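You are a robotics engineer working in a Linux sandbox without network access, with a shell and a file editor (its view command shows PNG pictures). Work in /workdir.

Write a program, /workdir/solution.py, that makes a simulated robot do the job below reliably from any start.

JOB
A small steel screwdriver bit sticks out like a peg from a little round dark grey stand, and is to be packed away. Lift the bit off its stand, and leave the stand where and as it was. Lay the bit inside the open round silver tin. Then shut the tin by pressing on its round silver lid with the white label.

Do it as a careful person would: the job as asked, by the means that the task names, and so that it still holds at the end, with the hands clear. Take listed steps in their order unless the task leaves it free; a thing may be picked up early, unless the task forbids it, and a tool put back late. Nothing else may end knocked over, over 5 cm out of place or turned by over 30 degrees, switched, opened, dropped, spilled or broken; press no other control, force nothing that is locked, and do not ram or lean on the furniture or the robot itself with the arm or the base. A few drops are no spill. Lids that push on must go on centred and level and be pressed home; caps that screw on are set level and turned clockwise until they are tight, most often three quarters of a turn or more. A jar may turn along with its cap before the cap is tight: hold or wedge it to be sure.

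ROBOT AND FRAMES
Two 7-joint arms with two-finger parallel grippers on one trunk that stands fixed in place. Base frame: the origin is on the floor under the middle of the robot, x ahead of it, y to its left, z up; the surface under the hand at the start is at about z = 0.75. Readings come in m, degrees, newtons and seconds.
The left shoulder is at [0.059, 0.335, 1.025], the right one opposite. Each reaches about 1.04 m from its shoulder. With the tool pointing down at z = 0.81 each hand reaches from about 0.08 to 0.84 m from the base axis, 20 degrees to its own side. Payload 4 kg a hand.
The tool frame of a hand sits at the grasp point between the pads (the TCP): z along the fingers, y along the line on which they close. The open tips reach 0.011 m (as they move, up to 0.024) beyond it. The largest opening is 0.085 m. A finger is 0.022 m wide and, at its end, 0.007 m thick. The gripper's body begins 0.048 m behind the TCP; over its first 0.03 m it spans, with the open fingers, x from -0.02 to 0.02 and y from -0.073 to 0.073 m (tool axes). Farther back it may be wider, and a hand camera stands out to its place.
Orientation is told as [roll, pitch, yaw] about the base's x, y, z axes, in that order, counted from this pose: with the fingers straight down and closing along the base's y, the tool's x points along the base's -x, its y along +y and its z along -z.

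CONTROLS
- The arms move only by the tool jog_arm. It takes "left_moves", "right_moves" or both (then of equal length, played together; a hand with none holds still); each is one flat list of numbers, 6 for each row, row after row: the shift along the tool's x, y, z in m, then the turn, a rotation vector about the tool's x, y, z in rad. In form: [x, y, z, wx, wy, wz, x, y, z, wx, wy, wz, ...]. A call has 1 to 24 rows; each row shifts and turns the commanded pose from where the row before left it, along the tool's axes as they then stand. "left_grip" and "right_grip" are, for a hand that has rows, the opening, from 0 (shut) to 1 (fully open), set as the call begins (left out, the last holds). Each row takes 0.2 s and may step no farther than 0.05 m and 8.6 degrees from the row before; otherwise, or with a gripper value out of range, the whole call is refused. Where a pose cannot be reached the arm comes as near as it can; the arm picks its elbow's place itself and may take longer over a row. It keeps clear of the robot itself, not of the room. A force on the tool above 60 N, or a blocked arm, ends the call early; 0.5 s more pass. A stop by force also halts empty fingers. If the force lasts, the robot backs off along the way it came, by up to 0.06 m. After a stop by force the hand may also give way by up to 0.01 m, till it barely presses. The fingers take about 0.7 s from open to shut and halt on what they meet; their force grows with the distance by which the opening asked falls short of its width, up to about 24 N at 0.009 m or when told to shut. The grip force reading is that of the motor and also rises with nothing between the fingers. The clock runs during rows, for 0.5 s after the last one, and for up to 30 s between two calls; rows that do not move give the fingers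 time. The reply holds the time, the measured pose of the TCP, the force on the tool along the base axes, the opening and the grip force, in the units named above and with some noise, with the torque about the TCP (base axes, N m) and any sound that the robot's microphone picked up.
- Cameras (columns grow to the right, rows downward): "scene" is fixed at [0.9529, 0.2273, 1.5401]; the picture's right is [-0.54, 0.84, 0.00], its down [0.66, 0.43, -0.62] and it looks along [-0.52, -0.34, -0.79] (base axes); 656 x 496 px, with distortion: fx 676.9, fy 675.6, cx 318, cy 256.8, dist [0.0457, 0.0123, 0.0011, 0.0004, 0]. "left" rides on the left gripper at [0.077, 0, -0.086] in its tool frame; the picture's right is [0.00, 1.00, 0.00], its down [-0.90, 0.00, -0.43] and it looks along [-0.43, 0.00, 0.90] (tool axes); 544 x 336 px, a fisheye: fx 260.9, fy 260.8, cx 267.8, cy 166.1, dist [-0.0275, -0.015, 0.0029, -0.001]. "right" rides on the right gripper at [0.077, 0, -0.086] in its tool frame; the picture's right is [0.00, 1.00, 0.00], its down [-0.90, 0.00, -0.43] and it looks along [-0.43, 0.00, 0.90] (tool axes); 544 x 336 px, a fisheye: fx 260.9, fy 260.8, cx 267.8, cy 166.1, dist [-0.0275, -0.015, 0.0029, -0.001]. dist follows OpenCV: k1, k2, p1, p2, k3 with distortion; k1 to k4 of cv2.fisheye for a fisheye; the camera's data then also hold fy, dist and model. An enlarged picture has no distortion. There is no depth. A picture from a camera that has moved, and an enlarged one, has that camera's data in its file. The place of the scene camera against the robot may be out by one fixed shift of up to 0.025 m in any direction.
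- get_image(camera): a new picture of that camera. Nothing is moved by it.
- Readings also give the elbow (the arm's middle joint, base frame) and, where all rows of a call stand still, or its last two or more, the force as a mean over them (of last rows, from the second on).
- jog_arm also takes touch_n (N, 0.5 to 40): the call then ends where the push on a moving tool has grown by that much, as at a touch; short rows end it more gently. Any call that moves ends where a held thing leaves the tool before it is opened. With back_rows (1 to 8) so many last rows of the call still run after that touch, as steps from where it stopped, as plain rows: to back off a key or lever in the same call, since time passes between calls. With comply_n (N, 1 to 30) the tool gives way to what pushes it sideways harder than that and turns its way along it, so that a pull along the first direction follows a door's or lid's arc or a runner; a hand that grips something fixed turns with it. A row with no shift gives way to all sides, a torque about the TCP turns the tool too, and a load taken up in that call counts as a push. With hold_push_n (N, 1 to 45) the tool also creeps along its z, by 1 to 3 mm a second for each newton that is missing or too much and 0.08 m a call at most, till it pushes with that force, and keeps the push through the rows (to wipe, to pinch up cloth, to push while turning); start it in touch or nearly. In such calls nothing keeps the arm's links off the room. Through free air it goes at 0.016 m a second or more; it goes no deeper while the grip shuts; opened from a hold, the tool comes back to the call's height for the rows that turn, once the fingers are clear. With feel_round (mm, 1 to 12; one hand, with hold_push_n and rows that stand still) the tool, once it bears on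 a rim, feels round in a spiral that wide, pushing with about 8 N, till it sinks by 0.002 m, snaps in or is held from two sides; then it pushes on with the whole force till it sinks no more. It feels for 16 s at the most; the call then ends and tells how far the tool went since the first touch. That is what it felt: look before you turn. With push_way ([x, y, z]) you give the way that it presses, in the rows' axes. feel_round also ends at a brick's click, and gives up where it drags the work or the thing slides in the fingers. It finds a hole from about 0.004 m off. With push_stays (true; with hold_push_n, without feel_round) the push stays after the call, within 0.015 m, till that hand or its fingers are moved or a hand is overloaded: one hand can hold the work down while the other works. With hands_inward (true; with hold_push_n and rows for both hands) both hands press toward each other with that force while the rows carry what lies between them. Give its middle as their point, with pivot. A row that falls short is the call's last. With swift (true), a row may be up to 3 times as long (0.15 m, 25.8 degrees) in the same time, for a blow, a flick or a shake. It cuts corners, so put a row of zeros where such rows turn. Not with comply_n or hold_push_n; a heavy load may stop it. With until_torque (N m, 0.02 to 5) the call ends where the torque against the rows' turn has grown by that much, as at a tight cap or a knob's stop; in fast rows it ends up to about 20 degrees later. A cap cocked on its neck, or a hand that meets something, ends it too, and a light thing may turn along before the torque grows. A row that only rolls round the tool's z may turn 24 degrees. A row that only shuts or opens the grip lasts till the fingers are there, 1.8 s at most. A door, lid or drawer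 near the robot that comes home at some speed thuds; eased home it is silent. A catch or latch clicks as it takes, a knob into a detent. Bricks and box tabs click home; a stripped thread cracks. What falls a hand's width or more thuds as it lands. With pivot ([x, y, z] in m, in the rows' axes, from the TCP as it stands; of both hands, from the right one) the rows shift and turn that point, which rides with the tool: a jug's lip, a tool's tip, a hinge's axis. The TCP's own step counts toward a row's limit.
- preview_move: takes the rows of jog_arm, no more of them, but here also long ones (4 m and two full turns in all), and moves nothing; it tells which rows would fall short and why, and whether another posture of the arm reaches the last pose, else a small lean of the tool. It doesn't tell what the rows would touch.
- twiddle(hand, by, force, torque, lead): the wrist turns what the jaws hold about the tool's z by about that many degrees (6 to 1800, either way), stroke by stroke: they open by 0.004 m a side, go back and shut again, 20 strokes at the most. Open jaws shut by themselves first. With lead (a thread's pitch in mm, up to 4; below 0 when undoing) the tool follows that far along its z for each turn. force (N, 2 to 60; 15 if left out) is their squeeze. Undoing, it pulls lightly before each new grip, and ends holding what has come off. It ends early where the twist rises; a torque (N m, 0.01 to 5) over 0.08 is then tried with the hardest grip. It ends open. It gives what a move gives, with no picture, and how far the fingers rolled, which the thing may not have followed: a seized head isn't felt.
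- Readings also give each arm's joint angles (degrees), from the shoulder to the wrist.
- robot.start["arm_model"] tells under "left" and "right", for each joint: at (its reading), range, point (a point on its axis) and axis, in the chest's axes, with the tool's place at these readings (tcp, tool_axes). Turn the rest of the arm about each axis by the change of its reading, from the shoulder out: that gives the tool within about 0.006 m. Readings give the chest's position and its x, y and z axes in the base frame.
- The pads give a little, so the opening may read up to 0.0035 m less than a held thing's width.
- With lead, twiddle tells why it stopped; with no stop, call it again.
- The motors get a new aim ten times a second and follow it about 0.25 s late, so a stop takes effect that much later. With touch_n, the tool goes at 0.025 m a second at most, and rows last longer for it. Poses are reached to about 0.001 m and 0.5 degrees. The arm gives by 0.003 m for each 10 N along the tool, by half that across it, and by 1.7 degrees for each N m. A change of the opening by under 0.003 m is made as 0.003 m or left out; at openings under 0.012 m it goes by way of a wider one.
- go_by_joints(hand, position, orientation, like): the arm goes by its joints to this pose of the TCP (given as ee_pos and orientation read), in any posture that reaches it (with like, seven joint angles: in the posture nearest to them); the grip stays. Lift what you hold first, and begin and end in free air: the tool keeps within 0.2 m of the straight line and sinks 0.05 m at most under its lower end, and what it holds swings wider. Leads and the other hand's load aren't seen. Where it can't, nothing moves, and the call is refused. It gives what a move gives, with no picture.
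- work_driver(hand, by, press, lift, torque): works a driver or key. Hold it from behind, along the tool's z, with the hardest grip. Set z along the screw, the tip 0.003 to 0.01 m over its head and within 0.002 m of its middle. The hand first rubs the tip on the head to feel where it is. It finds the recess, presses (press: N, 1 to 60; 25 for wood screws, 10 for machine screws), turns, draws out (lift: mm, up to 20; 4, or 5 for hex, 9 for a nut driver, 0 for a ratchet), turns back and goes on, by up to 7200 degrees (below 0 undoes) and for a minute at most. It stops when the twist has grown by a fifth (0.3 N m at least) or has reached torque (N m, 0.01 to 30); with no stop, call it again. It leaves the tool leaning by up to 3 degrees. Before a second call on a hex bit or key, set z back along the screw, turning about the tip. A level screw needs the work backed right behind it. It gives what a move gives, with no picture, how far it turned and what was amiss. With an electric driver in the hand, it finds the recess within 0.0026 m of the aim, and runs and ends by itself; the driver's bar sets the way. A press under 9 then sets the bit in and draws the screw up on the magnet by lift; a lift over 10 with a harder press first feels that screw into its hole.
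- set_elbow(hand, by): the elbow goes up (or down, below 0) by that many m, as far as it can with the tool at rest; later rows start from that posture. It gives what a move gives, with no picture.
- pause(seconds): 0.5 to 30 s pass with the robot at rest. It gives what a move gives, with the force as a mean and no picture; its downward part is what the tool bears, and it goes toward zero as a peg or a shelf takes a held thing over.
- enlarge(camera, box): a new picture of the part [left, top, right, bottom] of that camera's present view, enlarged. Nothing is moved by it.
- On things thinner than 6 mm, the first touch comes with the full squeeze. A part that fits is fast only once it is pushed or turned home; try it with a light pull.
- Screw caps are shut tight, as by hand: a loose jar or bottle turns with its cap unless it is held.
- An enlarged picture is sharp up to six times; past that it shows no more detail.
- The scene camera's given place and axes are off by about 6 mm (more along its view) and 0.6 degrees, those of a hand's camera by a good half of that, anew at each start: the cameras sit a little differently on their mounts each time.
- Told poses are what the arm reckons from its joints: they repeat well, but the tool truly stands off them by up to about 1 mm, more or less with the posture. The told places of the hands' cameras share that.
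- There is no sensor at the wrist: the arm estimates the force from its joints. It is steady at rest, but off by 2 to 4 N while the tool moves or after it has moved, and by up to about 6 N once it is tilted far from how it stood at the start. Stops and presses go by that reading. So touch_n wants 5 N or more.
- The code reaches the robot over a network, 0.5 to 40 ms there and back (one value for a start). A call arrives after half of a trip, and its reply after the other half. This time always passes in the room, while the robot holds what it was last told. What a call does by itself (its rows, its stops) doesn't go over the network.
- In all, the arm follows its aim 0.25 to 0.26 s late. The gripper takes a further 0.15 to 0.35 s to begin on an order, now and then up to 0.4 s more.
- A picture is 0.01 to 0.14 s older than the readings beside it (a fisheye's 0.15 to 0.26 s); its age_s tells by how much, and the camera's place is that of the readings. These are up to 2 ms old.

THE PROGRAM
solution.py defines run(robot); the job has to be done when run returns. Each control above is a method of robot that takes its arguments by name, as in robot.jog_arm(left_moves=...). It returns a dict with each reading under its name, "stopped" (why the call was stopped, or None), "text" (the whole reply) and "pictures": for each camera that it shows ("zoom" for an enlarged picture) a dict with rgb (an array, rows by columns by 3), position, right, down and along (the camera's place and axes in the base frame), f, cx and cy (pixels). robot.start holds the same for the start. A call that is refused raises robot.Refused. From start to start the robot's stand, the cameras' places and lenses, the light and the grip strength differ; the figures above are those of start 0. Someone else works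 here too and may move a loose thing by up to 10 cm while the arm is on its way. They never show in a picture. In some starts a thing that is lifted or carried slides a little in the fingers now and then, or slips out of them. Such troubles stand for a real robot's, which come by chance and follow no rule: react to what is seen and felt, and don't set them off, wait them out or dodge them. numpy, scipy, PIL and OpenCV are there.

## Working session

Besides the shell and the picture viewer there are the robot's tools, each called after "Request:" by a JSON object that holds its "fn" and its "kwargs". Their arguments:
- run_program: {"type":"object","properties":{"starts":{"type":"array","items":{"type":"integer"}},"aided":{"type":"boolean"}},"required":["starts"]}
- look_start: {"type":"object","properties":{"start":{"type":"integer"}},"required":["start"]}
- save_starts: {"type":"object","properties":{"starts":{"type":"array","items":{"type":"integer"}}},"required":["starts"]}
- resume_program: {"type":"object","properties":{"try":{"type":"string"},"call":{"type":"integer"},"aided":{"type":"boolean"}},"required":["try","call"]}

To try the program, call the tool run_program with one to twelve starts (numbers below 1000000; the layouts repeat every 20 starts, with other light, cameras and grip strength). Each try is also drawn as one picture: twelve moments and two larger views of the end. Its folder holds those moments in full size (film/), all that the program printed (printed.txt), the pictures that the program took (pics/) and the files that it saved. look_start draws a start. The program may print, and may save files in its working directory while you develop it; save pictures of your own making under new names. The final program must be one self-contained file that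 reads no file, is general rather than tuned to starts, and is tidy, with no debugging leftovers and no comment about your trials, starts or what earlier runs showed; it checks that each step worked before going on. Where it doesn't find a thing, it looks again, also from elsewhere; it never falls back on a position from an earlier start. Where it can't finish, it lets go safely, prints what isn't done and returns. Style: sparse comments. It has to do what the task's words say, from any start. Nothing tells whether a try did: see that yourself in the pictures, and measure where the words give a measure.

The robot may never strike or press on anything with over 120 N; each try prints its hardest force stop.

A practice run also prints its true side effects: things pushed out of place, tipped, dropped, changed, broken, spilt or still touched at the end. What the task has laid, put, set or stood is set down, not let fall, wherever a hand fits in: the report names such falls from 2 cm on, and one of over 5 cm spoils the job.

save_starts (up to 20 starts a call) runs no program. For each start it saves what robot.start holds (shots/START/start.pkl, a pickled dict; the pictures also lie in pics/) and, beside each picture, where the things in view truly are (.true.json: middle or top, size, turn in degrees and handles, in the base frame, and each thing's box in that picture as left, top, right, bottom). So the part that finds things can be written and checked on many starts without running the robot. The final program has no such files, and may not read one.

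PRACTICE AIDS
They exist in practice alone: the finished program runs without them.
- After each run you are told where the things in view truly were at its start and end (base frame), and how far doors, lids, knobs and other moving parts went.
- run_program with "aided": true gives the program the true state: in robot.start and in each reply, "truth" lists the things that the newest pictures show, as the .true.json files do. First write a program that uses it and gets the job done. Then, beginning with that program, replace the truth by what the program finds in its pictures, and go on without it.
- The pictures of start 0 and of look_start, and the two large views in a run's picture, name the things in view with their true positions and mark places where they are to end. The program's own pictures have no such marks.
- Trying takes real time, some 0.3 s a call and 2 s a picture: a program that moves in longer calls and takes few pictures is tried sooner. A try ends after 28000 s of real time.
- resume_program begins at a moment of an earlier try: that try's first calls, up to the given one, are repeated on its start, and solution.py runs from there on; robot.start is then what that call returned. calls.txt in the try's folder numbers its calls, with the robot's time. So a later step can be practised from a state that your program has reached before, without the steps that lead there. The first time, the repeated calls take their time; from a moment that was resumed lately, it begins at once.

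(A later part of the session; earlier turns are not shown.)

Request:
{"fn": "run_program", "kwargs": {"starts": [31,23,28], "aided": true}}

```text
start 31: the program ran to its end; ended at 93 s after 91 calls; force stops 0; side effects: none; picture: runs/014_start31/film.png
truly, at the start (base frame, m): bit stand middle [0.825, -0.1, 0.758], turned -90.0 degrees; cross bit middle [0.825, -0.1, 0.771], turned -90.0 degrees; spares tin middle [0.63, 0.07, 0.761], turned -90.0 degrees; tin lid middle [0.59, 0.18, 0.754], turned -90.0 degrees; precision screwdriver middle [0.64, 0.134, 0.757], turned 83.0 degrees; cross-head screwdriver middle [0.454, -0.45, 0.761], turned -90.0 degrees
truly, at the end (base frame, m): bit stand middle [0.825, -0.1, 0.758], turned -90.0 degrees; cross bit middle [0.825, -0.1, 0.771], turned -90.0 degrees; spares tin middle [0.63, 0.07, 0.761], turned -90.0 degrees; tin lid middle [0.602, 0.182, 0.754], turned -90.0 degrees; flat bit middle [0.575, 0.134, 0.755], turned 83.0 degrees; precision screwdriver middle [0.64, 0.134, 0.757], turned 83.0 degrees; lens cap middle [0.783, 0.317, 0.822], turned -78.0 degrees; focus ring middle [0.792, 0.319, 0.822], turned to 20.0 degrees (shut 0.0, open 120.0); rubber foot middle [0.88, 0.305, 0.868], turned -78.0 degrees; tilt foot middle [0.826, 0.394, 0.857], turned -77.0 degrees; outer pliers handle middle [0.929, 0.135, 0.756], turned to -0.0 degrees (shut 0.0, open 172.0); inner pliers handle middle [0.935, 0.148, 0.756], turned to -0.0 degrees (shut 0.0, open 172.0); mounting screw middle [0.901, -0.022, 0.758], turned -86.0 degrees; mounting screw middle [0.893, -0.041, 0.758], turned 49.0 degrees; mounting screw middle [0.919, -0.03, 0.758], turned -130.0 degrees; mounting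 screw middle [0.91, -0.05, 0.758], turned -21.0 degrees
truly, parts that move: focus ring turns from 0 (shut) to 120 (open) degrees: 20 at the start, 20 to 20 on the way, 20 at the end; outer pliers handle turns from 0 (shut) to 172 (open) degrees: -0 at the start, -0 to -0 on the way, -0 at the end; inner pliers handle turns from 0 (shut) to 172 (open) degrees: -0 at the start, -0 to -0 on the way, -0 at the end
-75 25 1.5 0.7515 58 dz0 -0.5 rise 0.1 dF -0.2 gap 68.7 68.7 lid dz -0.6 0 [0.765, 0.773]
-75 25 4 0.7505 58 dz0 0.1 rise 0.0 dF 0.1 gap 68.7 68.7 lid dz 0.1 0 [0.765, 0.773]
-75 12 6 0.7505 58 dz0 -0.7 rise -0.1 dF -0.1 gap 68.7 68.7 lid dz -0.5 0 [0.765, 0.773]
-75 0 11 0.7508 58 dz0 0.0 rise 0.1 dF 0.4 gap 68.7 68.7 lid dz 0.2 0 [0.765, 0.773]
-75 12 6 0.7515 58 dz0 0.1 rise 1.6 dF 3.0 gap 67.9 67.9 lid dz 0.0 1 [0.763, 0.773]
-68 12 6 0.7505 58 dz0 -0.3 rise 0.4 dF 0.3 gap 67.9 67.9 lid dz -0.3 0 [0.765, 0.773]
-82 12 6 0.7505 58 dz0 -0.0 rise 0.2 dF 0.6 gap 68.7 68.7 lid dz -0.5 0 [0.765, 0.773]
-82 25 4 0.7505 58 dz0 0.3 rise 1.3 dF 1.9 gap 67.9 67.9 lid dz -0.2 1 [0.764, 0.773]
-68 25 4 0.7505 58 dz0 0.3 rise 0.1 dF 0.3 gap 67.9 67.9 lid dz 0.0 0 [0.765, 0.773]
-75 12 6 0.7505 0 dz0 0.5 rise 0.1 dF 1.6 gap 68.7 68.7 lid dz -0.3 0 [0.765, 0.773]

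start 23: the program ran to its end; ended at 93 s after 91 calls; force stops 0; side effects: none; picture: runs/014_start23/film.png
truly, at the start (base frame, m): bit stand middle [0.775, -0.15, 0.758], turned -90.0 degrees; cross bit middle [0.775, -0.15, 0.771], turned -90.0 degrees; spares tin middle [0.58, 0.02, 0.761], turned -90.0 degrees; tin lid middle [0.54, 0.13, 0.754], turned -90.0 degrees; video lead plug middle [0.72, -0.321, 0.755], turned 0.0 degrees; flat bit middle [0.525, 0.084, 0.755], turned 83.0 degrees; precision screwdriver middle [0.59, 0.084, 0.757], turned 83.0 degrees; cross-head screwdriver middle [0.404, -0.5, 0.761], turned -90.0 degrees; lens cap middle [0.733, 0.267, 0.822], turned -78.0 degrees; focus ring middle [0.742, 0.269, 0.822], turned to 20.0 degrees (shut 0.0, open 120.0); mounting screw middle [0.843, -0.091, 0.758], turned 49.0 degrees
truly, at the end (base frame, m): bit stand middle [0.775, -0.15, 0.758], turned -90.0 degrees; cross bit middle [0.775, -0.15, 0.771], turned -90.0 degrees; spares tin middle [0.58, 0.02, 0.761], turned -90.0 degrees; tin lid middle [0.543, 0.13, 0.754], turned -92.0 degrees; flat bit middle [0.525, 0.084, 0.755], turned 83.0 degrees; precision screwdriver middle [0.59, 0.084, 0.757], turned 83.0 degrees; lens cap middle [0.733, 0.267, 0.822], turned -78.0 degrees; focus ring middle [0.742, 0.269, 0.822], turned to 20.0 degrees (shut 0.0, open 120.0); tilt foot middle [0.776, 0.344, 0.857], turned -78.0 degrees; mounting screw middle [0.851, -0.072, 0.758], turned -86.0 degrees; mounting screw middle [0.843, -0.091, 0.758], turned 49.0 degrees; video lead plug middle [0.72, -0.321, 0.755], turned 0.0 degrees; mounting screw middle [0.869, -0.08, 0.758], turned -130.0 degrees; mounting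 screw middle [0.86, -0.101, 0.758], turned -21.0 degrees; screw dish middle [0.865, -0.095, 0.756], turned -86.0 degrees; projector middle [0.867, 0.38, 0.81], turned -78.0 degrees
truly, parts that move: focus ring turns from 0 (shut) to 120 (open) degrees: 20 at the start, 20 to 20 on the way, 20 at the end; outer pliers handle turns from 0 (shut) to 172 (open) degrees: -0 at the start, -0 to -0 on the way, -0 at the end; inner pliers handle turns from 0 (shut) to 172 (open) degrees: -0 at the start, -0 to -0 on the way, -0 at the end
-75 25 1.5 0.7515 58 dz0 -0.3 rise 0.2 dF 0.4 gap 68.9 68.9 lid dz 0.0 0 [0.765, 0.773]
-75 25 4 0.7505 58 dz0 -0.5 rise 0.3 dF 0.3 gap 68.9 68.9 lid dz -0.8 0 [0.765, 0.773]
-75 12 6 0.7505 58 dz0 -0.6 rise 0.4 dF 0.5 gap 68.9 68.9 lid dz -0.5 0 [0.765, 0.773]
-75 0 11 0.7508 58 dz0 0.1 rise 0.3 dF 0.7 gap 68.9 68.9 lid dz -0.5 0 [0.765, 0.773]
-75 12 6 0.7515 58 dz0 0.1 rise 0.2 dF 0.5 gap 68.9 68.9 lid dz -0.1 0 [0.765, 0.773]
-68 12 6 0.7505 58 dz0 -0.3 rise 0.3 dF 0.8 gap 67.9 67.9 lid dz 0.1 0 [0.766, 0.774]
-82 12 6 0.7505 58 dz0 -0.5 rise 0.4 dF 0.4 gap 68.9 68.9 lid dz -0.7 0 [0.765, 0.773]
-82 25 4 0.7505 58 dz0 0.5 rise 0.1 dF 0.6 gap 68.9 68.9 lid dz -0.7 0 [0.765, 0.773]
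-68 25 4 0.7505 58 dz0 0.7 rise 0.3 dF 1.2 gap 67.7 67.7 lid dz -0.4 0 [0.764, 0.772]
-75 12 6 0.7505 0 dz0 -0.1 rise 0.6 dF -1.7 gap 68.9 68.9 lid dz 0.0 0 [0.765, 0.773]

start 28: the program ran to its end; ended at 91 s after 91 calls; force stops 0; side effects: none; picture: runs/014_start28/film.png
truly, at the start (base frame, m): bit stand middle [0.825, -0.1, 0.758], turned -90.0 degrees; spares tin middle [0.63, 0.07, 0.761], turned -90.0 degrees; tin lid middle [0.59, 0.18, 0.754], turned -90.0 degrees; lens cap middle [0.783, 0.317, 0.822], turned -78.0 degrees; focus ring middle [0.792, 0.319, 0.822], turned to 20.0 degrees (shut 0.0, open 120.0); precision screwdriver middle [0.64, 0.134, 0.757], turned 83.0 degrees; tilt foot middle [0.826, 0.394, 0.857], turned -78.0 degrees; rubber foot middle [0.88, 0.305, 0.868], turned -78.0 degrees; cross-head screwdriver middle [0.454, -0.45, 0.761], turned -90.0 degrees; video lead plug middle [0.77, -0.271, 0.755], turned 0.0 degrees; projector middle [0.917, 0.43, 0.81], turned -78.0 degrees
truly, at the end (base frame, m): bit stand middle [0.825, -0.1, 0.758], turned -90.0 degrees; spares tin middle [0.63, 0.07, 0.761], turned -90.0 degrees; tin lid middle [0.591, 0.178, 0.754], turned -92.0 degrees; flat bit middle [0.575, 0.134, 0.755], turned 83.0 degrees; precision screwdriver middle [0.64, 0.134, 0.757], turned 83.0 degrees; lens cap middle [0.783, 0.317, 0.822], turned -78.0 degrees; focus ring middle [0.792, 0.319, 0.822], turned to 20.0 degrees (shut 0.0, open 120.0); rubber foot middle [0.88, 0.305, 0.868], turned -78.0 degrees; tilt foot middle [0.826, 0.394, 0.857], turned -78.0 degrees; outer pliers handle middle [0.929, 0.135, 0.756], turned to -0.0 degrees (shut 0.0, open 172.0); inner pliers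 handle middle [0.935, 0.148, 0.756], turned to -0.0 degrees (shut 0.0, open 172.0); pliers jaw middle [0.954, 0.136, 0.756], turned to 0.0 degrees (shut 0.0, open 25.0); cross-head screwdriver middle [0.454, -0.45, 0.761], turned -90.0 degrees; mounting screw middle [0.901, -0.022, 0.758], turned -86.0 degrees; mounting screw middle [0.893, -0.041, 0.758], turned 49.0 degrees; mounting screw middle [0.919, -0.03, 0.758], turned -130.0 degrees
truly, parts that move: focus ring turns from 0 (shut) to 120 (open) degrees: 20 at the start, 20 to 20 on the way, 20 at the end; outer pliers handle turns from 0 (shut) to 172 (open) degrees: -0 at the start, -0 to -0 on the way, -0 at the end; inner pliers handle turns from 0 (shut) to 172 (open) degrees: -0 at the start, -0 to -0 on the way, -0 at the end; pliers jaw turns from 0 (shut) to 25 (open) degrees: 0 at the start, 0 to 0 on the way, 0 at the end
-75 25 1.5 0.7515 58 dz0 -0.2 rise 0.1 dF 0.5 gap 68.9 68.9 lid dz -0.1 0 [0.765, 0.773]
-75 25 4 0.7505 58 dz0 0.1 rise 0.2 dF 0.1 gap 68.9 68.9 lid dz 0.3 0 [0.765, 0.773]
-75 12 6 0.7505 58 dz0 -0.8 rise 1.2 dF 2.9 gap 68.9 68.9 lid dz -0.2 0 [0.764, 0.772]
-75 0 11 0.7508 58 dz0 -0.3 rise 0.1 dF 0.3 gap 68.9 68.9 lid dz -0.4 0 [0.766, 0.773]
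-75 12 6 0.7515 58 dz0 -0.2 rise 0.3 dF 0.6 gap 68.9 68.9 lid dz 0.2 0 [0.765, 0.773]
-68 12 6 0.7505 58 dz0 -0.1 rise 0.3 dF 0.3 gap 68.0 68.0 lid dz -0.5 0 [0.765, 0.773]
-82 12 6 0.7505 58 dz0 -0.5 rise 0.1 dF 0.2 gap 68.9 68.9 lid dz -0.3 0 [0.765, 0.773]
-82 25 4 0.7505 58 dz0 0.3 rise 0.2 dF 0.2 gap 68.9 68.9 lid dz -0.2 0 [0.765, 0.773]
-68 25 4 0.7505 58 dz0 0.3 rise 0.1 dF 0.3 gap 67.6 67.6 lid dz -0.1 0 [0.765, 0.773]
-75 12 6 0.7505 0 dz0 -0.5 rise 0.7 dF 0.1 gap 68.9 68.9 lid dz -0.1 0 [0.765, 0.773]
```

```bash
cd /workdir && cat > dev/vis.py <<'E'
import cv2
import numpy as np
from scipy import ndimage
from scipy.optimize import least_squares
from scipy.spatial.transform import Rotation
from collections import namedtuple
MM=0.001
UP=np.array([0,0,1.])
Round=namedtuple('Round','name radius height wall')
TIN=Round('tin',32*MM,22*MM,0)
LID=Round('lid',33.5*MM,7*MM,0)
STAND=Round('stand',14*MM,7*MM,6*MM)

class View:
    def __init__(self,picture,mount=np.zeros(6)):
        self.picture=picture
        self.rgb=picture['rgb'].astype(np.float32)
        soft=cv2.GaussianBlur(self.rgb,(0,0),0.7)
        self.red=(soft[...,0]-soft[...,2])/(soft[...,0]+soft[...,2]+8)
        self.remount(mount)
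    def remount(self,mount):
        told=np.column_stack([self.picture[k] for k in('right','down','along')])
        self.origin=np.array(self.picture['position'])+told@mount[:3]
        self.axes=told@Rotation.from_rotvec(mount[3:]).as_matrix()
    def project(self,points):
        c=(points-self.origin)@self.axes
        lens=self.picture;k=lens.get('dist')
        if lens.get('model')=='fisheye':
            r=np.hypot(c[...,0],c[...,1])+1e-12;t=np.arctan2(r,c[...,2])
            s=t*(1+k[0]*t**2+k[1]*t**4+k[2]*t**6+k[3]*t**8)/r
            x,y=c[...,0]*s,c[...,1]*s
        else:
            depth=np.maximum(c[...,2],1e-6);x,y=c[...,0]/depth,c[...,1]/depth
            if k is not None:
                r=x*x+y*y;s=1+k[0]*r+k[1]*r**2+k[4]*r**3
                x,y=x*s+2*k[2]*x*y+k[3]*(r+2*x*x),y*s+k[2]*(r+2*y*y)+2*k[3]*x*y
        return np.stack([lens['f']*x+lens['cx'],lens.get('fy',lens['f'])*y+lens['cy']],-1)
    def sample(self,image,points):
        px=self.project(points).astype(np.float32)
        return cv2.remap(image,px[...,0],px[...,1],cv2.INTER_LINEAR,borderValue=[np.nan]*4)
def grid(centre,half,step):
    t=np.arange(-half,half+step/2,step)
    return centre+np.stack(np.broadcast_arrays(t[:,None],t[None],0),-1)
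def spokes(n):
    a=np.arange(n)*2*np.pi/n
    return np.column_stack([np.cos(a),np.sin(a),0*a])
E
cat > dev/t_polar.py <<'E'
import sys;sys.path.insert(0,'dev')
from vis import *
import pickle
out=[]
for run,tag,h,name,th in [('010_start28','cal0','left','spares tin',TIN),('010_start28','cal3','left','spares tin',TIN),('010_start28','put0','left','spares tin',TIN),('010_start28','lid0','left','tin lid',LID),('010_start28','put1','left','tin lid',LID),('010_start30','lid0','left','tin lid',LID),('010_start30','put1','left','tin lid',LID),('010_start28','stand1','left','bit stand',STAND),('010_start28','standR','right','bit stand',STAND)]:
    e=[e for e in pickle.load(open('runs/%s/log.pkl'%run,'rb')) if e['tag']==tag and e['h']==h][0]
    v=View(e['zoom']);t=e['truth'][name];c=np.r_[t['centre'][:2],t['foot_top_z'][0]+th.height]
    d=spokes(900);s=np.arange(-8,8,0.1)*MM
    P=c+d[None]*(th.radius+s)[:,None,None]
    a=np.nan_to_num(v.sample(v.rgb,P));a=255*(a/255)**0.6;r=np.nan_to_num(v.sample(v.red,P))
    out.append(np.hstack([a[...,::-1],np.dstack([np.clip(r*350+50,0,255)]*3)]));out.append(np.zeros((4,1800,3)))
cv2.imwrite('/tmp/a.png',np.vstack(out).astype(np.uint8))
print({k:(v if k!='rgb' else v.shape) for k,v in e['zoom'].items()});print({k:(v if k!='rgb' else v.shape) for k,v in e['pic'].items()})
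E
python3 dev/t_polar.py
```

```text
{'position': array([ 0.8035, -0.1271,  0.9937]), 'right': array([ 0.8026, -0.5966,  0.0025]), 'down': array([-0.5774, -0.7779, -0.2481]), 'along': array([ 0.15  ,  0.1977, -0.9687]), 'f': 1515.3, 'cx': 270.6, 'cy': 107.8, 'age_s': 0.195, 'rgb': (544, 544, 3)}
{'position': array([ 0.8035, -0.1271,  0.9937]), 'right': array([ 0.8026, -0.5966,  0.0025]), 'down': array([-0.5774, -0.7779, -0.2481]), 'along': array([ 0.1499,  0.1977, -0.9687]), 'f': 260.9, 'cx': 267.8, 'cy': 166.1, 'fy': 260.8, 'dist': array([-0.0275, -0.015 ,  0.0029, -0.001 ]), 'model': 'fisheye', 'age_s': 0.218, 'rgb': (336, 544, 3)}
```

View /tmp/a.png

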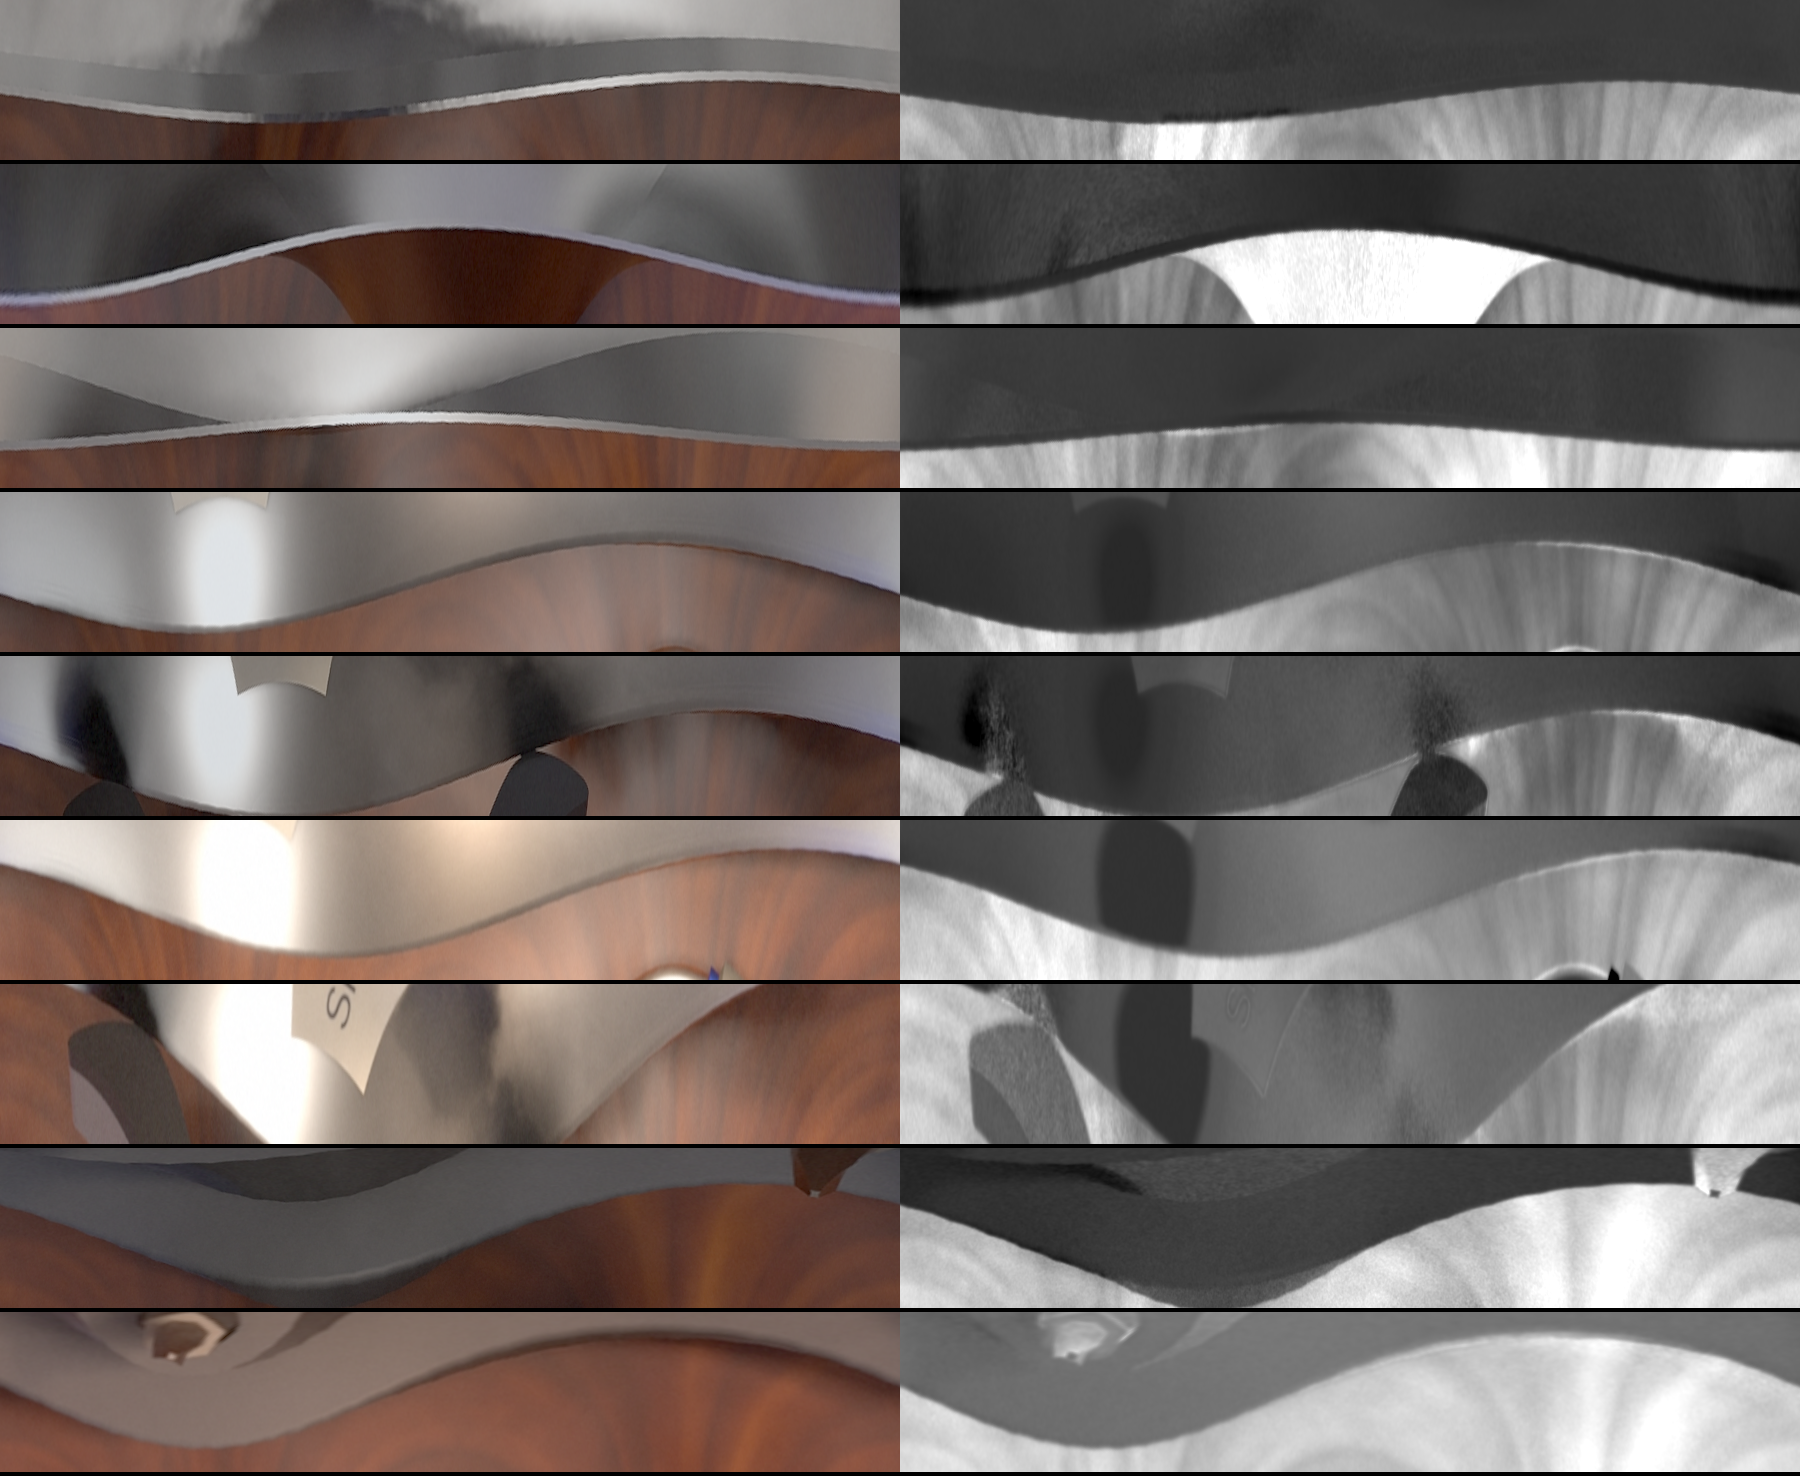

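```bash
cd /workdir && cat >> dev/vis.py <<'E'
def ring_scores(view,thing,centre,half,step):
    gap=max(2.5*MM,1.5*step)
    pad=int((thing.radius+gap)/step)+2
    points=grid(centre,half+pad*step,step)
    red=view.sample(view.red,points)
    n=len(red)-2*pad
    def shifted(offset):
        i,j=pad+np.rint(offset[:2]/step).astype(int)
        return red[i:i+n,j:j+n]
    score=sum(np.clip(np.nan_to_num(shifted(d*(thing.radius+gap))-shifted(d*(thing.radius-gap)))/0.15,0,1) for d in spokes(40))/40
    return points[pad:-pad,pad:-pad],ndimage.gaussian_filter(score,1.0)
def tilted(lean):
    return Rotation.from_rotvec([-lean[1],lean[0],0]).as_matrix()
def edge_rays(view,thing,centre,lean,window):
    out=spokes(240)@tilted(lean).T
    near=((view.origin-centre)*out).sum(1)>thing.radius
    step=0.1*MM;s=np.arange(-window-MM,window+MM,step)
    base=centre-np.outer(near*thing.wall,UP)
    red=view.sample(view.red,base[:,None]+out[:,None]*(thing.radius+s)[:,None])
    rise=np.nan_to_num(ndimage.gaussian_filter1d(red,2.0,axis=1,order=1))[:,10:-10]
    rise=ndimage.gaussian_filter1d(rise,0.7,axis=0,mode='wrap')
    best=rise[:,1:-1].argmax(1)+1;k=np.arange(len(out))
    a,b,c=rise[k,best-1],rise[k,best],rise[k,best+1]
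    good=(b>0.008)&(b>=a)&(b>=c)
    at=s[10+best]+step*0.5*(a-c)/np.minimum(a-2*b+c,-1e-9)
    points=base+out*(thing.radius+at)[:,None]
    return (points[good]-view.origin)@view.axes
def misfit(view,rays,thing,centre,lean=(0,0)):
    normal=tilted(lean)[:,2];way=rays@view.axes.T
    off=[]
    for drop in np.linspace(0,thing.wall,4 if thing.wall else 1):
        c=centre-drop*normal
        hit=view.origin+way*((c-view.origin)@normal/(way@normal))[:,None]
        off.append(np.linalg.norm(hit-c,axis=1)-thing.radius)
    return np.min(off,0)/MM
Fit=namedtuple('Fit','centre lean share view rays')
def fit_round(view,thing,guess,reach=12*MM,free=3):
    points,score=ring_scores(view,thing,guess,reach,MM)
    x=np.r_[points.reshape(-1,3)[score.argmax()]/MM,0,0]
    full=lambda v:np.r_[v,x[len(v):]]
    for window,scale in((4*MM,0.6),(2*MM,0.25),(1*MM,0.12)):
        rays=edge_rays(view,thing,x[:3]*MM,x[3:]/30,window)
        if len(rays)<40:return None
        def cost(v):
            v=full(v);return misfit(view,rays,thing,v[:3]*MM,v[3:]/30)
        r=least_squares(cost,x[:free],loss='cauchy',f_scale=scale)
        x=full(r.x)
    keep=abs(r.fun)<0.35
    return Fit(x[:3]*MM,x[3:]/30,keep.sum()/240,view,rays[keep])
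def calibrate(fits,thing,table=None):
    def cost(v):
        res=[]
        for f in fits:
            f.view.remount(np.r_[v[:3]*MM,np.radians(v[3:6])])
            res.append(misfit(f.view,f.rays,thing._replace(radius=thing.radius+v[9]*MM),v[6:9]*MM)*np.sqrt(3/len(f.rays))/0.15)
        return np.concatenate(res+[v[:3]/3,v[3:6]/0.4,[v[9]/0.2]])
    x=np.r_[np.zeros(6),fits[0].centre/MM,0]
    r=least_squares(cost,x)
    return np.r_[r.x[:3]*MM,np.radians(r.x[3:6])],r.x[6:9]*MM,r.x[9],np.sqrt(np.mean(r.fun[:-7]**2)*len(r.fun)/3/len(fits))*0.15
E
cat > dev/t_cal.py <<'E'
import sys;sys.path.insert(0,'dev')
from vis import *
import pickle,glob,time
np.set_printoptions(precision=2,suppress=True,linewidth=200)
M={}
for run in sorted(glob.glob('runs/010_*')+glob.glob('runs/009_*')):
    L=pickle.load(open(run+'/log.pkl','rb'))
    for h in('right','left'):
        fits=[];t0=time.time()
        for e in L:
            if e['h']==h and e['tag'].startswith('cal'):
                T=np.r_[e['truth']['spares tin']['centre'][:2],0.772]
                fits.append(fit_round(View(e['zoom']),TIN,T))
        m,c,dr,rms=calibrate(fits,TIN)
        M[run,h]=m
        print(run[-7:],h[0],'share',np.array([f.share for f in fits]),'t',m[:3]/MM,'r',np.degrees(m[3:]),'tin',(c-T)/MM,'dr %.2f rms %.3f'%(dr,rms),'%.1fs'%(time.time()-t0))
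pickle.dump(M,open('/tmp/mounts.pkl','wb'))
E
python3 dev/t_cal.py
```

```text
_start0 r share [1. 1. 1. 1. 1.] t [ 3.54  1.76 -2.19] r [-0.1  -0.52  0.19] tin [-0.95 -0.24  1.69] dr 0.08 rms 0.170 0.1s
_start0 l share [1. 1. 1. 1. 1.] t [2.   1.2  2.04] r [-0.06  0.46 -0.41] tin [-0.89  0.02  2.25] dr 0.19 rms 0.143 0.1s
_start5 r share [1. 1. 1. 1. 1.] t [-1.91  1.23 -5.92] r [ 0.09  0.16 -0.1 ] tin [-0.46 -1.36 -2.08] dr 0.22 rms 0.119 0.1s
_start5 l share [1. 1. 1. 1. 1.] t [-5.16 -2.43 -2.84] r [-0.45 -0.18 -0.21] tin [-0.5  -1.55 -0.45] dr 0.21 rms 0.100 0.1s
start20 r share [1. 1. 1. 1. 1.] t [ 1.42  0.38 -0.74] r [-0.2  -0.12  0.1 ] tin [ 0.32 -0.28 -0.76] dr 0.21 rms 0.085 0.1s
start20 l share [1. 1. 1. 1. 1.] t [ 1.65  6.11 -4.16] r [ 0.04 -0.46  0.17] tin [-0.23 -0.32 -0.19] dr 0.09 rms 0.120 0.1s
start21 r share [1. 1. 1. 1. 1.] t [ 0.03 -3.45  4.46] r [-0.06  0.08 -0.48] tin [-1.56 -0.31 -0.7 ] dr 0.33 rms 0.144 0.1s
start21 l share [1. 1. 1. 1. 1.] t [ 1.15  1.21 -0.37] r [ 0.2  -0.02  0.31] tin [-1.09  1.04 -1.  ] dr 0.07 rms 0.169 0.1s
start22 r share [1. 1. 1. 1. 1.] t [ 2.27 -3.23 -1.6 ] r [ 0.01 -0.2  -0.06] tin [ 1.41  0.84 -0.48] dr 0.30 rms 0.107 0.1s
start22 l share [1. 1. 1. 1. 1.] t [-0.36  0.66  0.13] r [-0.15  0.26  0.17] tin [1.49 0.75 0.85] dr 0.31 rms 0.072 0.1s
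start23 r share [1. 1. 1. 1. 1.] t [-0.02 -3.24  3.33] r [0.24 0.57 0.02] tin [ 2.13 -0.2  -0.43] dr 0.10 rms 0.165 0.1s
start23 l share [1. 1. 1. 1. 1.] t [-1.89 -0.71  3.46] r [ 0.11  0.06 -0.31] tin [ 0.67 -0.76  0.15] dr 0.18 rms 0.135 0.1s
start24 r share [1. 1. 1. 1. 1.] t [ 5.67  0.73 -4.21] r [ 0.01 -0.29 -0.59] tin [-0.45 -1.    1.01] dr 0.13 rms 0.250 0.1s
start24 l share [1. 1. 1. 1. 1.] t [-0.76 -4.13 -0.4 ] r [-0.01  0.02 -0.03] tin [ 0.39 -1.5   0.4 ] dr 0.38 rms 0.206 0.1s
start25 r share [1. 1. 1. 1. 1.] t [ 2.98 -0.91 -7.39] r [ 0.05 -0.05  0.14] tin [ 1.05 -0.48 -0.51] dr 0.27 rms 0.106 0.1s
start25 l share [1. 1. 1. 1. 1.] t [-2.13  6.19 -4.11] r [ 0.11  0.19 -0.24] tin [ 0.44 -1.31  0.17] dr 0.19 rms 0.123 0.1s
start26 r share [1. 1. 1. 1. 1.] t [3.32 2.75 0.22] r [ 0.08 -0.01 -0.23] tin [-1.21  0.83 -0.84] dr 0.28 rms 0.101 0.1s
start26 l share [1. 1. 1. 1. 1.] t [ 2.64 -1.41  1.34] r [ 0.   -0.17  0.29] tin [-0.24  1.12 -1.17] dr 0.07 rms 0.142 0.1s
start27 r share [1. 1. 1. 1. 1.] t [-1.79  2.59  4.62] r [0.09 0.34 0.23] tin [-0.28  0.97 -0.53] dr 0.07 rms 0.112 0.1s
start27 l share [1. 1. 1. 1. 1.] t [ 1.69 -0.44  4.17] r [ 0.2   0.22 -0.23] tin [ 0.42  0.7  -0.05] dr 0.15 rms 0.110 0.1s
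start28 r share [1. 1. 1. 1. 1.] t [ 1.09  2.43 -3.54] r [-0.44  0.39 -0.06] tin [ 0.71  0.54 -0.34] dr 0.19 rms 0.081 0.1s
start28 l share [1. 1. 1. 1. 1.] t [-0.07 -1.68 11.67] r [ 0.13  0.22 -0.59] tin [ 0.97  0.37 -0.6 ] dr 0.10 rms 0.057 0.1s
start29 r share [1. 1. 1. 1. 1.] t [0.7  1.77 4.37] r [ 0.03 -0.05 -0.1 ] tin [ 1.01 -0.38 -0.49] dr 0.21 rms 0.136 0.1s
start29 l share [1. 1. 1. 1. 1.] t [ 1.21  1.23 -0.61] r [-0.14  0.34 -0.2 ] tin [-0.26 -0.03  1.22] dr 0.05 rms 0.092 0.1s
start30 r share [1. 1. 1. 1. 1.] t [0.94 2.82 2.07] r [-0.06 -0.28  0.13] tin [-1.13  0.08 -0.92] dr 0.29 rms 0.070 0.1s
start30 l share [1. 1. 1. 1. 1.] t [-2.24 -3.46  4.1 ] r [-0.01  0.02  0.07] tin [-0.82  0.4   0.41] dr 0.13 rms 0.067 0.1s
start31 r share [1. 1. 1. 1. 1.] t [ 3.09 -2.55 -1.47] r [ 0.56 -0.27 -0.05] tin [ 1.62 -0.13 -0.65] dr 0.24 rms 0.086 0.1s
start31 l share [1. 1. 1. 1. 1.] t [ 2.04 -0.36  5.3 ] r [ 0.55  0.18 -0.1 ] tin [-1.69 -0.51  0.88] dr 0.06 rms 0.079 0.1s
```

```bash
cd /workdir && cat > dev/t_all.py <<'E'
import sys;sys.path.insert(0,'dev')
from vis import *
import pickle,glob,time
np.set_printoptions(precision=1,suppress=True,linewidth=220,floatmode='fixed',sign=' ')
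M=pickle.load(open('/tmp/mounts.pkl','rb'))
rows={}
for run in sorted(glob.glob('runs/010_*')+glob.glob('runs/009_*')):
    L=pickle.load(open(run+'/log.pkl','rb'));E={(e['tag'],e['h'][0]):e for e in L}
    def fit(tag,h,name,th,free=3):
        e=E[tag,h];t=e['truth'][name];T=np.r_[t['centre'][:2],t['centre'][2]+{'tin':0.011,'lid':0.003,'stand':-0.001}[th.name]]
        f=fit_round(View(e['zoom'],M[run,e['h']]),th,T+[0.003,-0.004,0.001],free=free)
        p,R=e['at']
        return f,(f.centre-T)/MM,R.T@(f.centre-p)/MM
    ref={h:fit('cal0',h,'spares tin',TIN)[1] for h in 'lr'}
    for tag,h,name,th,free in [('cal1','l','spares tin',TIN,3),('cal4','l','spares tin',TIN,5),('standR','r','bit stand',STAND,3),('stand0','l','bit stand',STAND,3),('stand1','l','bit stand',STAND,3),('stand2','l','bit stand',STAND,3),('lay1','r','spares tin',TIN,3),('lay0','r','spares tin',TIN,3),('lid0','l','tin lid',LID,3),('lid1','l','tin lid',LID,5),('lid2','l','tin lid',LID,3),('put0','l','spares tin',TIN,3),('put1','l','tin lid',LID,5),('put3','l','tin lid',LID,5),('shut','l','tin lid',LID,5)]:
        f,d,tool=fit(tag,h,name,th,free)
        rows.setdefault(tag,[]).append(np.r_[d,d-ref[h],tool,np.degrees(f.lean),f.share*10])
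for k,v in rows.items():
    v=np.array(v);print('%-7s'%k,'med',np.median(v,0),'\n        sd ',v.std(0),'min share',v[:,-1].min().round(1))
for k in sys.argv[1:]:print(k);print(np.array(rows[k]))
E
python3 dev/t_all.py lid2 put1 shut
```

```text
cal1    med [-0.3  0.1  0.9 -0.2  0.2 -0.1 61.9  0.3 72.7  0.0  0.0 10.0] 
        sd  [ 0.8  0.9  1.1  0.3  0.2  0.2  1.0  1.0  1.1  0.0  0.0  0.0] min share 10.0
cal4    med [-0.3  0.2  0.8 -0.1  0.3 -0.2 -4.7  0.2 85.2 -0.2  0.1 10.0] 
        sd  [ 0.8  0.9  1.2  0.3  0.3  0.3  1.1  0.8  1.1  0.2  0.2  0.0] min share 10.0
standR  med [  0.4  -0.2  -0.8   0.1  -0.1  -1.5 -48.4   0.3 119.1   0.0   0.0   9.4] 
        sd  [ 1.1  0.6  0.6  0.3  0.4  0.5  0.6  1.0  0.9  0.0  0.0  0.3] min share 8.5
stand0  med [ -0.8   0.9   1.8  -0.7   0.9   0.8 -40.5  -0.3  78.5   0.0   0.0   9.8] 
        sd  [ 0.8  0.9  0.9  0.3  0.6  0.4  0.9  0.9  0.9  0.0  0.0  0.0] min share 9.8
stand1  med [ -0.5   0.7   1.0  -0.3   0.7  -0.2 -11.4  -0.3  23.6   0.0   0.0   9.8] 
        sd  [ 0.8  0.9  0.9  0.4  0.7  0.5  0.8  0.7  0.9  0.0  0.0  0.0] min share 9.8
stand2  med [-0.6  0.7  1.2 -0.3  0.9  0.2 -5.9 -0.0 20.7  0.0  0.0  7.5] 
        sd  [ 0.8  1.0  1.0  0.5  0.8  0.4  0.8  0.6  0.9  0.0  0.0  0.1] min share 7.3
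lay1    med [-0.9 -0.2  0.3 -1.1 -0.2 -0.2  7.3  0.1 40.8  0.0  0.0  8.5] 
        sd  [ 1.2  0.7  0.6  0.5  0.2  0.2  1.0  0.8  0.7  0.0  0.0  0.1] min share 8.3
lay0    med [ -1.2  -0.3   0.3  -1.6  -0.3  -0.2 -28.7   0.3  57.7   0.0   0.0   7.4] 
        sd  [ 1.3  0.7  0.6  0.5  0.2  0.3  1.1  0.9  0.8  0.0  0.0  0.1] min share 7.1
lid0    med [  0.2   0.6  -2.2   0.1   0.5  -3.2 -43.2  -0.0  87.6   0.0   0.0   9.9] 
        sd  [ 0.8  0.9  1.0  0.7  0.3  0.5  0.8  0.8  1.0  0.0  0.0  0.1] min share 9.7
lid1    med [  0.2   0.8  -1.1   0.3   0.7  -2.0 -17.0  -0.2  32.4   0.5   1.5   9.6] 
        sd  [ 0.7  0.8  1.1  0.7  0.3  0.4  0.9  0.9  1.0  0.3  0.2  0.3] min share 8.9
lid2    med [ 0.1  0.5 -1.4  0.1  0.6 -2.3 -8.6 -0.3 15.0  0.0  0.0  8.8] 
        sd  [ 0.8  0.8  1.2  0.8  0.3  0.6  1.0  0.7  1.1  0.0  0.0  0.4] min share 7.9
put0    med [-0.1  0.2  0.9 -0.1  0.4 -0.2 54.6 -0.0 57.9  0.0  0.0 10.0] 
        sd  [ 0.7  0.8  1.1  0.6  0.3  0.3  1.0  0.8  0.8  0.0  0.0  0.0] min share 10.0
put1    med [ 0.1  0.2 -1.3 -0.1  0.6 -2.6 -8.3 -0.2 15.4  0.7 -0.7  8.8] 
        sd  [ 1.8  0.8  1.7  1.6  0.5  1.3  0.9  0.7  1.0  0.6  0.6  0.2] min share 8.4
put3    med [  0.0   0.1  -1.9   0.0   0.2  -2.9 -27.7  -1.0  59.5   0.3  -0.5   9.6] 
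        sd  [ 0.8  1.0  1.1  0.6  0.5  0.6  2.5  2.1  1.4  2.6  1.0  0.5] min share 8.4
shut    med [  0.1   0.6  -2.5   0.1   0.6  -3.5 -38.1  -0.4  83.9   0.6  -0.5   9.3] 
        sd  [ 0.9  0.9  1.1  0.7  0.4  0.4  1.4  1.7  1.9  2.4  0.9  0.5] min share 8.3
lid2
[[  0.2   0.6   1.6   1.2   0.8  -1.5  -7.1  -0.6  13.9   0.0   0.0   8.4]
 [ -0.8  -1.1  -1.5  -0.3   0.6  -2.2  -7.6   0.7  15.6   0.0   0.0   9.5]
 [ -0.4   0.1  -2.3  -0.2   0.2  -2.9  -8.8   0.3  15.5   0.0   0.0   8.7]
 [ -0.6   1.6  -2.5   0.6   0.8  -2.0 -10.4   0.2  15.2   0.0   0.0   9.4]
 [  1.6   1.6  -0.5   0.1   0.9  -3.0  -8.7  -1.5  13.5   0.0   0.0   8.8]
 [  0.7  -0.3  -0.9   0.2   0.7  -2.1  -6.9  -1.0  16.8   0.0   0.0   8.7]
 [ -0.8  -0.4  -1.1  -1.5   0.8  -3.4  -7.5   0.5  14.5   0.0   0.0   8.6]
 [  0.2  -0.9  -1.5  -0.1   0.6  -2.5  -7.4  -0.8  14.2   0.0   0.0   7.9]
 [ -1.1   0.8  -3.1  -0.7  -0.1  -2.4  -9.7   0.5  15.6   0.0   0.0   9.3]
 [  0.7   1.1  -1.3   0.3   0.5  -2.1  -9.0  -0.4  14.4   0.0   0.0   9.5]
 [  0.7   1.1  -2.9  -0.3   0.6  -2.8  -8.6  -1.0  17.2   0.0   0.0   8.5]
 [  0.1   0.4  -0.7   0.4   0.6  -2.2  -8.6  -0.2  13.8   0.0   0.0   9.0]
 [ -0.7   0.9  -1.5   0.1   0.6  -2.6  -8.9   0.4  14.9   0.0   0.0   9.0]
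 [  0.5   0.3   0.0   2.3   0.9  -1.0  -7.6  -1.0  16.4   0.0   0.0   8.5]]
put1
[[  0.8   1.1   1.0   1.8   1.3  -2.2  -7.1  -1.1  14.3   1.7   0.3   8.8]
 [ -0.6  -1.0  -2.5  -0.1   0.7  -3.1  -8.0   0.4  15.9   0.7  -0.8   9.1]
 [ -0.2  -0.1  -2.6  -0.0   0.1  -3.2  -8.6   0.3  16.3   0.7  -1.6   8.6]
 [ -1.3   1.8  -3.1  -0.1   1.0  -2.5 -10.7  -0.2  15.8   1.0  -0.5   8.8]
 [  1.0   1.5  -0.4  -0.5   0.8  -2.9  -8.2  -1.5  13.9   0.3  -0.9   8.8]
 [  0.8   0.0  -1.2   0.3   1.0  -2.4  -7.3  -1.5  16.8   1.7   0.5   8.9]
 [  0.1  -0.0  -0.9  -0.6   1.2  -3.1  -7.8   0.3  14.4   0.4  -0.3   8.4]
 [  0.1  -0.9  -2.3  -0.2   0.6  -3.4  -7.5  -0.3  14.9   0.3  -1.3   8.6]
 [ -0.4   0.9  -3.0  -0.1  -0.1  -2.3  -9.7  -0.1  15.8   0.6  -0.7   8.8]
 [  0.8   0.7  -1.2   0.4   0.1  -1.9  -8.7  -0.6  15.1   0.6  -0.7   9.1]
 [  0.8   1.0  -2.9  -0.2   0.5  -2.8  -8.3  -1.5  17.7   1.0   0.4   9.3]
 [  0.3   0.4  -1.2   0.6   0.5  -2.6  -8.5  -0.1  14.9   1.0  -0.9   8.8]
 [ -6.4  -0.2   3.2  -5.6  -0.6   2.1  -9.1   0.2  15.0   1.1  -0.7   8.5]
 [ -0.4  -0.0  -1.4   1.3   0.6  -2.4  -7.3  -0.3  16.7  -0.8  -1.1   8.5]]
shut
[[ -0.1  -0.1   0.1   0.9   0.1  -3.0 -37.4  -2.4  80.6   1.3   0.3   8.8]
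 [ -0.5  -1.1  -2.5   0.0   0.6  -3.2 -38.1   1.3  83.8   0.3  -0.5   9.8]
 [ -0.3   0.3  -3.3  -0.1   0.5  -3.9 -39.4  -0.9  84.3   0.6  -1.1   9.4]
 [ -2.0   1.4  -3.8  -0.7   0.7  -3.2 -41.5   0.2  84.6   1.1   0.0   8.3]
 [  1.6   1.7  -1.3   0.1   1.0  -3.7 -38.1  -2.3  82.6   0.3   0.1   9.2]
 [  1.2  -0.2  -2.6   0.6   0.8  -3.8 -35.7  -1.6  84.8   0.9  -0.4   9.5]
 [ -0.2  -0.8  -2.0  -0.9   0.4  -4.2 -37.3   1.6  83.4   0.6  -0.2   8.5]
 [  0.7  -0.8  -2.8   0.4   0.7  -3.8 -36.9  -0.1  84.0   0.1  -1.1   9.6]
 [ -0.7   0.8  -4.2  -0.3  -0.2  -3.5 -39.6  -0.5  84.5   0.7  -0.5   9.7]
 [  0.4   1.0  -2.4   0.1   0.4  -3.1 -38.0  -0.4  84.3   0.4  -0.7   9.8]
 [  1.1   1.2  -3.5   0.1   0.7  -3.4 -39.5  -2.0  83.9   0.3  -0.7   9.2]
 [  0.4   1.3  -1.9   0.7   1.4  -3.4 -38.2  -1.2  83.6   0.9  -0.4   9.1]
 [ -0.3   1.0  -2.5   0.5   0.7  -3.6 -40.0  -0.3  81.7   0.4  -0.6   9.1]
 [  0.3  -0.1  -1.6   2.0   0.5  -2.6 -38.1   4.2  77.7   9.7  -3.4   9.8]]
```

```bash
cd /workdir && sed -i "s/TIN=Round('tin',32\*MM/TIN=Round('tin',32.2*MM/" dev/vis.py && python3 dev/t_cal.py >/dev/null && cat > dev/t_lid.py <<'E'
import sys;sys.path.insert(0,'dev')
from vis import *
import pickle,glob,time
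np.set_printoptions(precision=2,suppress=True,linewidth=220,floatmode='fixed',sign=' ')
M=pickle.load(open('/tmp/mounts.pkl','rb'))
runs=sorted(glob.glob('runs/010_*')+glob.glob('runs/009_*'))
LL={run:pickle.load(open(run+'/log.pkl','rb')) for run in runs}
for r in (32.9,33.1,33.3):
  rows={};prof={}
  for run in runs:
    E={(e['tag'],e['h'][0]):e for e in LL[run]}
    def fit(tag,h,name,th,free=3):
        e=E[tag,h];t=e['truth'][name];T=np.r_[t['centre'][:2],t['centre'][2]+{'tin':0.011,'lid':0.003,'stand':-0.001}[th.name]]
        v=View(e['zoom'],M[run,e['h']])
        f=fit_round(v,th,T+[0.003,-0.004,0.001],free=free)
        p,R=e['at'];fw=-R[:,0]*[1,1,0];fw=-fw/np.linalg.norm(fw) if (v.origin-p)@fw<0 else fw/np.linalg.norm(fw)
        A=np.array([fw,np.cross(UP,fw),UP])
        return f,(f.centre-T)/MM,A,v.origin-f.centre
    ref=np.mean([fit(t,'l','spares tin',TIN)[1] for t in('cal0','cal1','cal4')],0)
    for tag,th,name in [('lid0',LID._replace(radius=r*MM),'tin lid'),('lid1',LID._replace(radius=r*MM),'tin lid'),('lid2',LID._replace(radius=r*MM),'tin lid'),('put0',TIN,'spares tin')]:
        f,d,A,o=fit(tag,'l',name,th)
        f5=fit(tag,'l',name,th,5)[0]
        rows.setdefault(tag,[]).append(np.r_[A@(d-ref),A[:2,:2]@np.degrees(f5.lean),A@o/MM])
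  print(r)
  for k,v in rows.items():
    v=np.array(v);print('%-7s'%k,'mean',np.mean(v,0),'sd ',v.std(0)[:5])
E
python3 dev/t_lid.py
```

```text
32.9
lid0    mean [  0.19   0.22   1.50  -0.66   1.12  34.98  -0.13 202.65] sd  [ 0.18  0.62  0.45  0.16  0.23]
lid1    mean [  0.21   0.31   1.22  -1.24   0.93  34.61  -0.18 142.98] sd  [ 0.22  0.59  0.44  0.20  0.25]
lid2    mean [  0.12   0.21   1.00  -1.12   1.17  34.24  -0.32 123.76] sd  [ 0.23  0.75  0.57  0.24  0.48]
put0    mean [ -0.08   0.15   0.05  -0.16   0.01 -40.24  -0.16 138.91] sd  [ 0.35  0.42  0.24  0.13  0.22]
33.1
lid0    mean [ -0.02   0.22   0.27  -0.65   1.13  35.20  -0.13 203.88] sd  [ 0.19  0.62  0.46  0.16  0.23]
lid1    mean [ -0.00   0.31   0.35  -1.24   0.92  34.82  -0.19 143.84] sd  [ 0.22  0.59  0.45  0.20  0.26]
lid2    mean [ -0.09   0.21   0.24  -1.12   1.16  34.45  -0.33 124.51] sd  [ 0.23  0.75  0.57  0.24  0.48]
put0    mean [ -0.08   0.15   0.05  -0.16   0.01 -40.24  -0.16 138.91] sd  [ 0.35  0.42  0.24  0.13  0.22]
33.3
lid0    mean [ -0.23   0.23  -0.96  -0.64   1.13  35.41  -0.13 205.11] sd  [ 0.19  0.62  0.47  0.16  0.23]
lid1    mean [ -0.21   0.31  -0.51  -1.24   0.92  35.03  -0.19 144.71] sd  [ 0.23  0.59  0.45  0.20  0.26]
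lid2    mean [ -0.29   0.21  -0.51  -1.12   1.16  34.65  -0.33 125.26] sd  [ 0.24  0.76  0.58  0.24  0.49]
put0    mean [ -0.08   0.15   0.05  -0.16   0.01 -40.24  -0.16 138.91] sd  [ 0.35  0.42  0.24  0.13  0.22]
```

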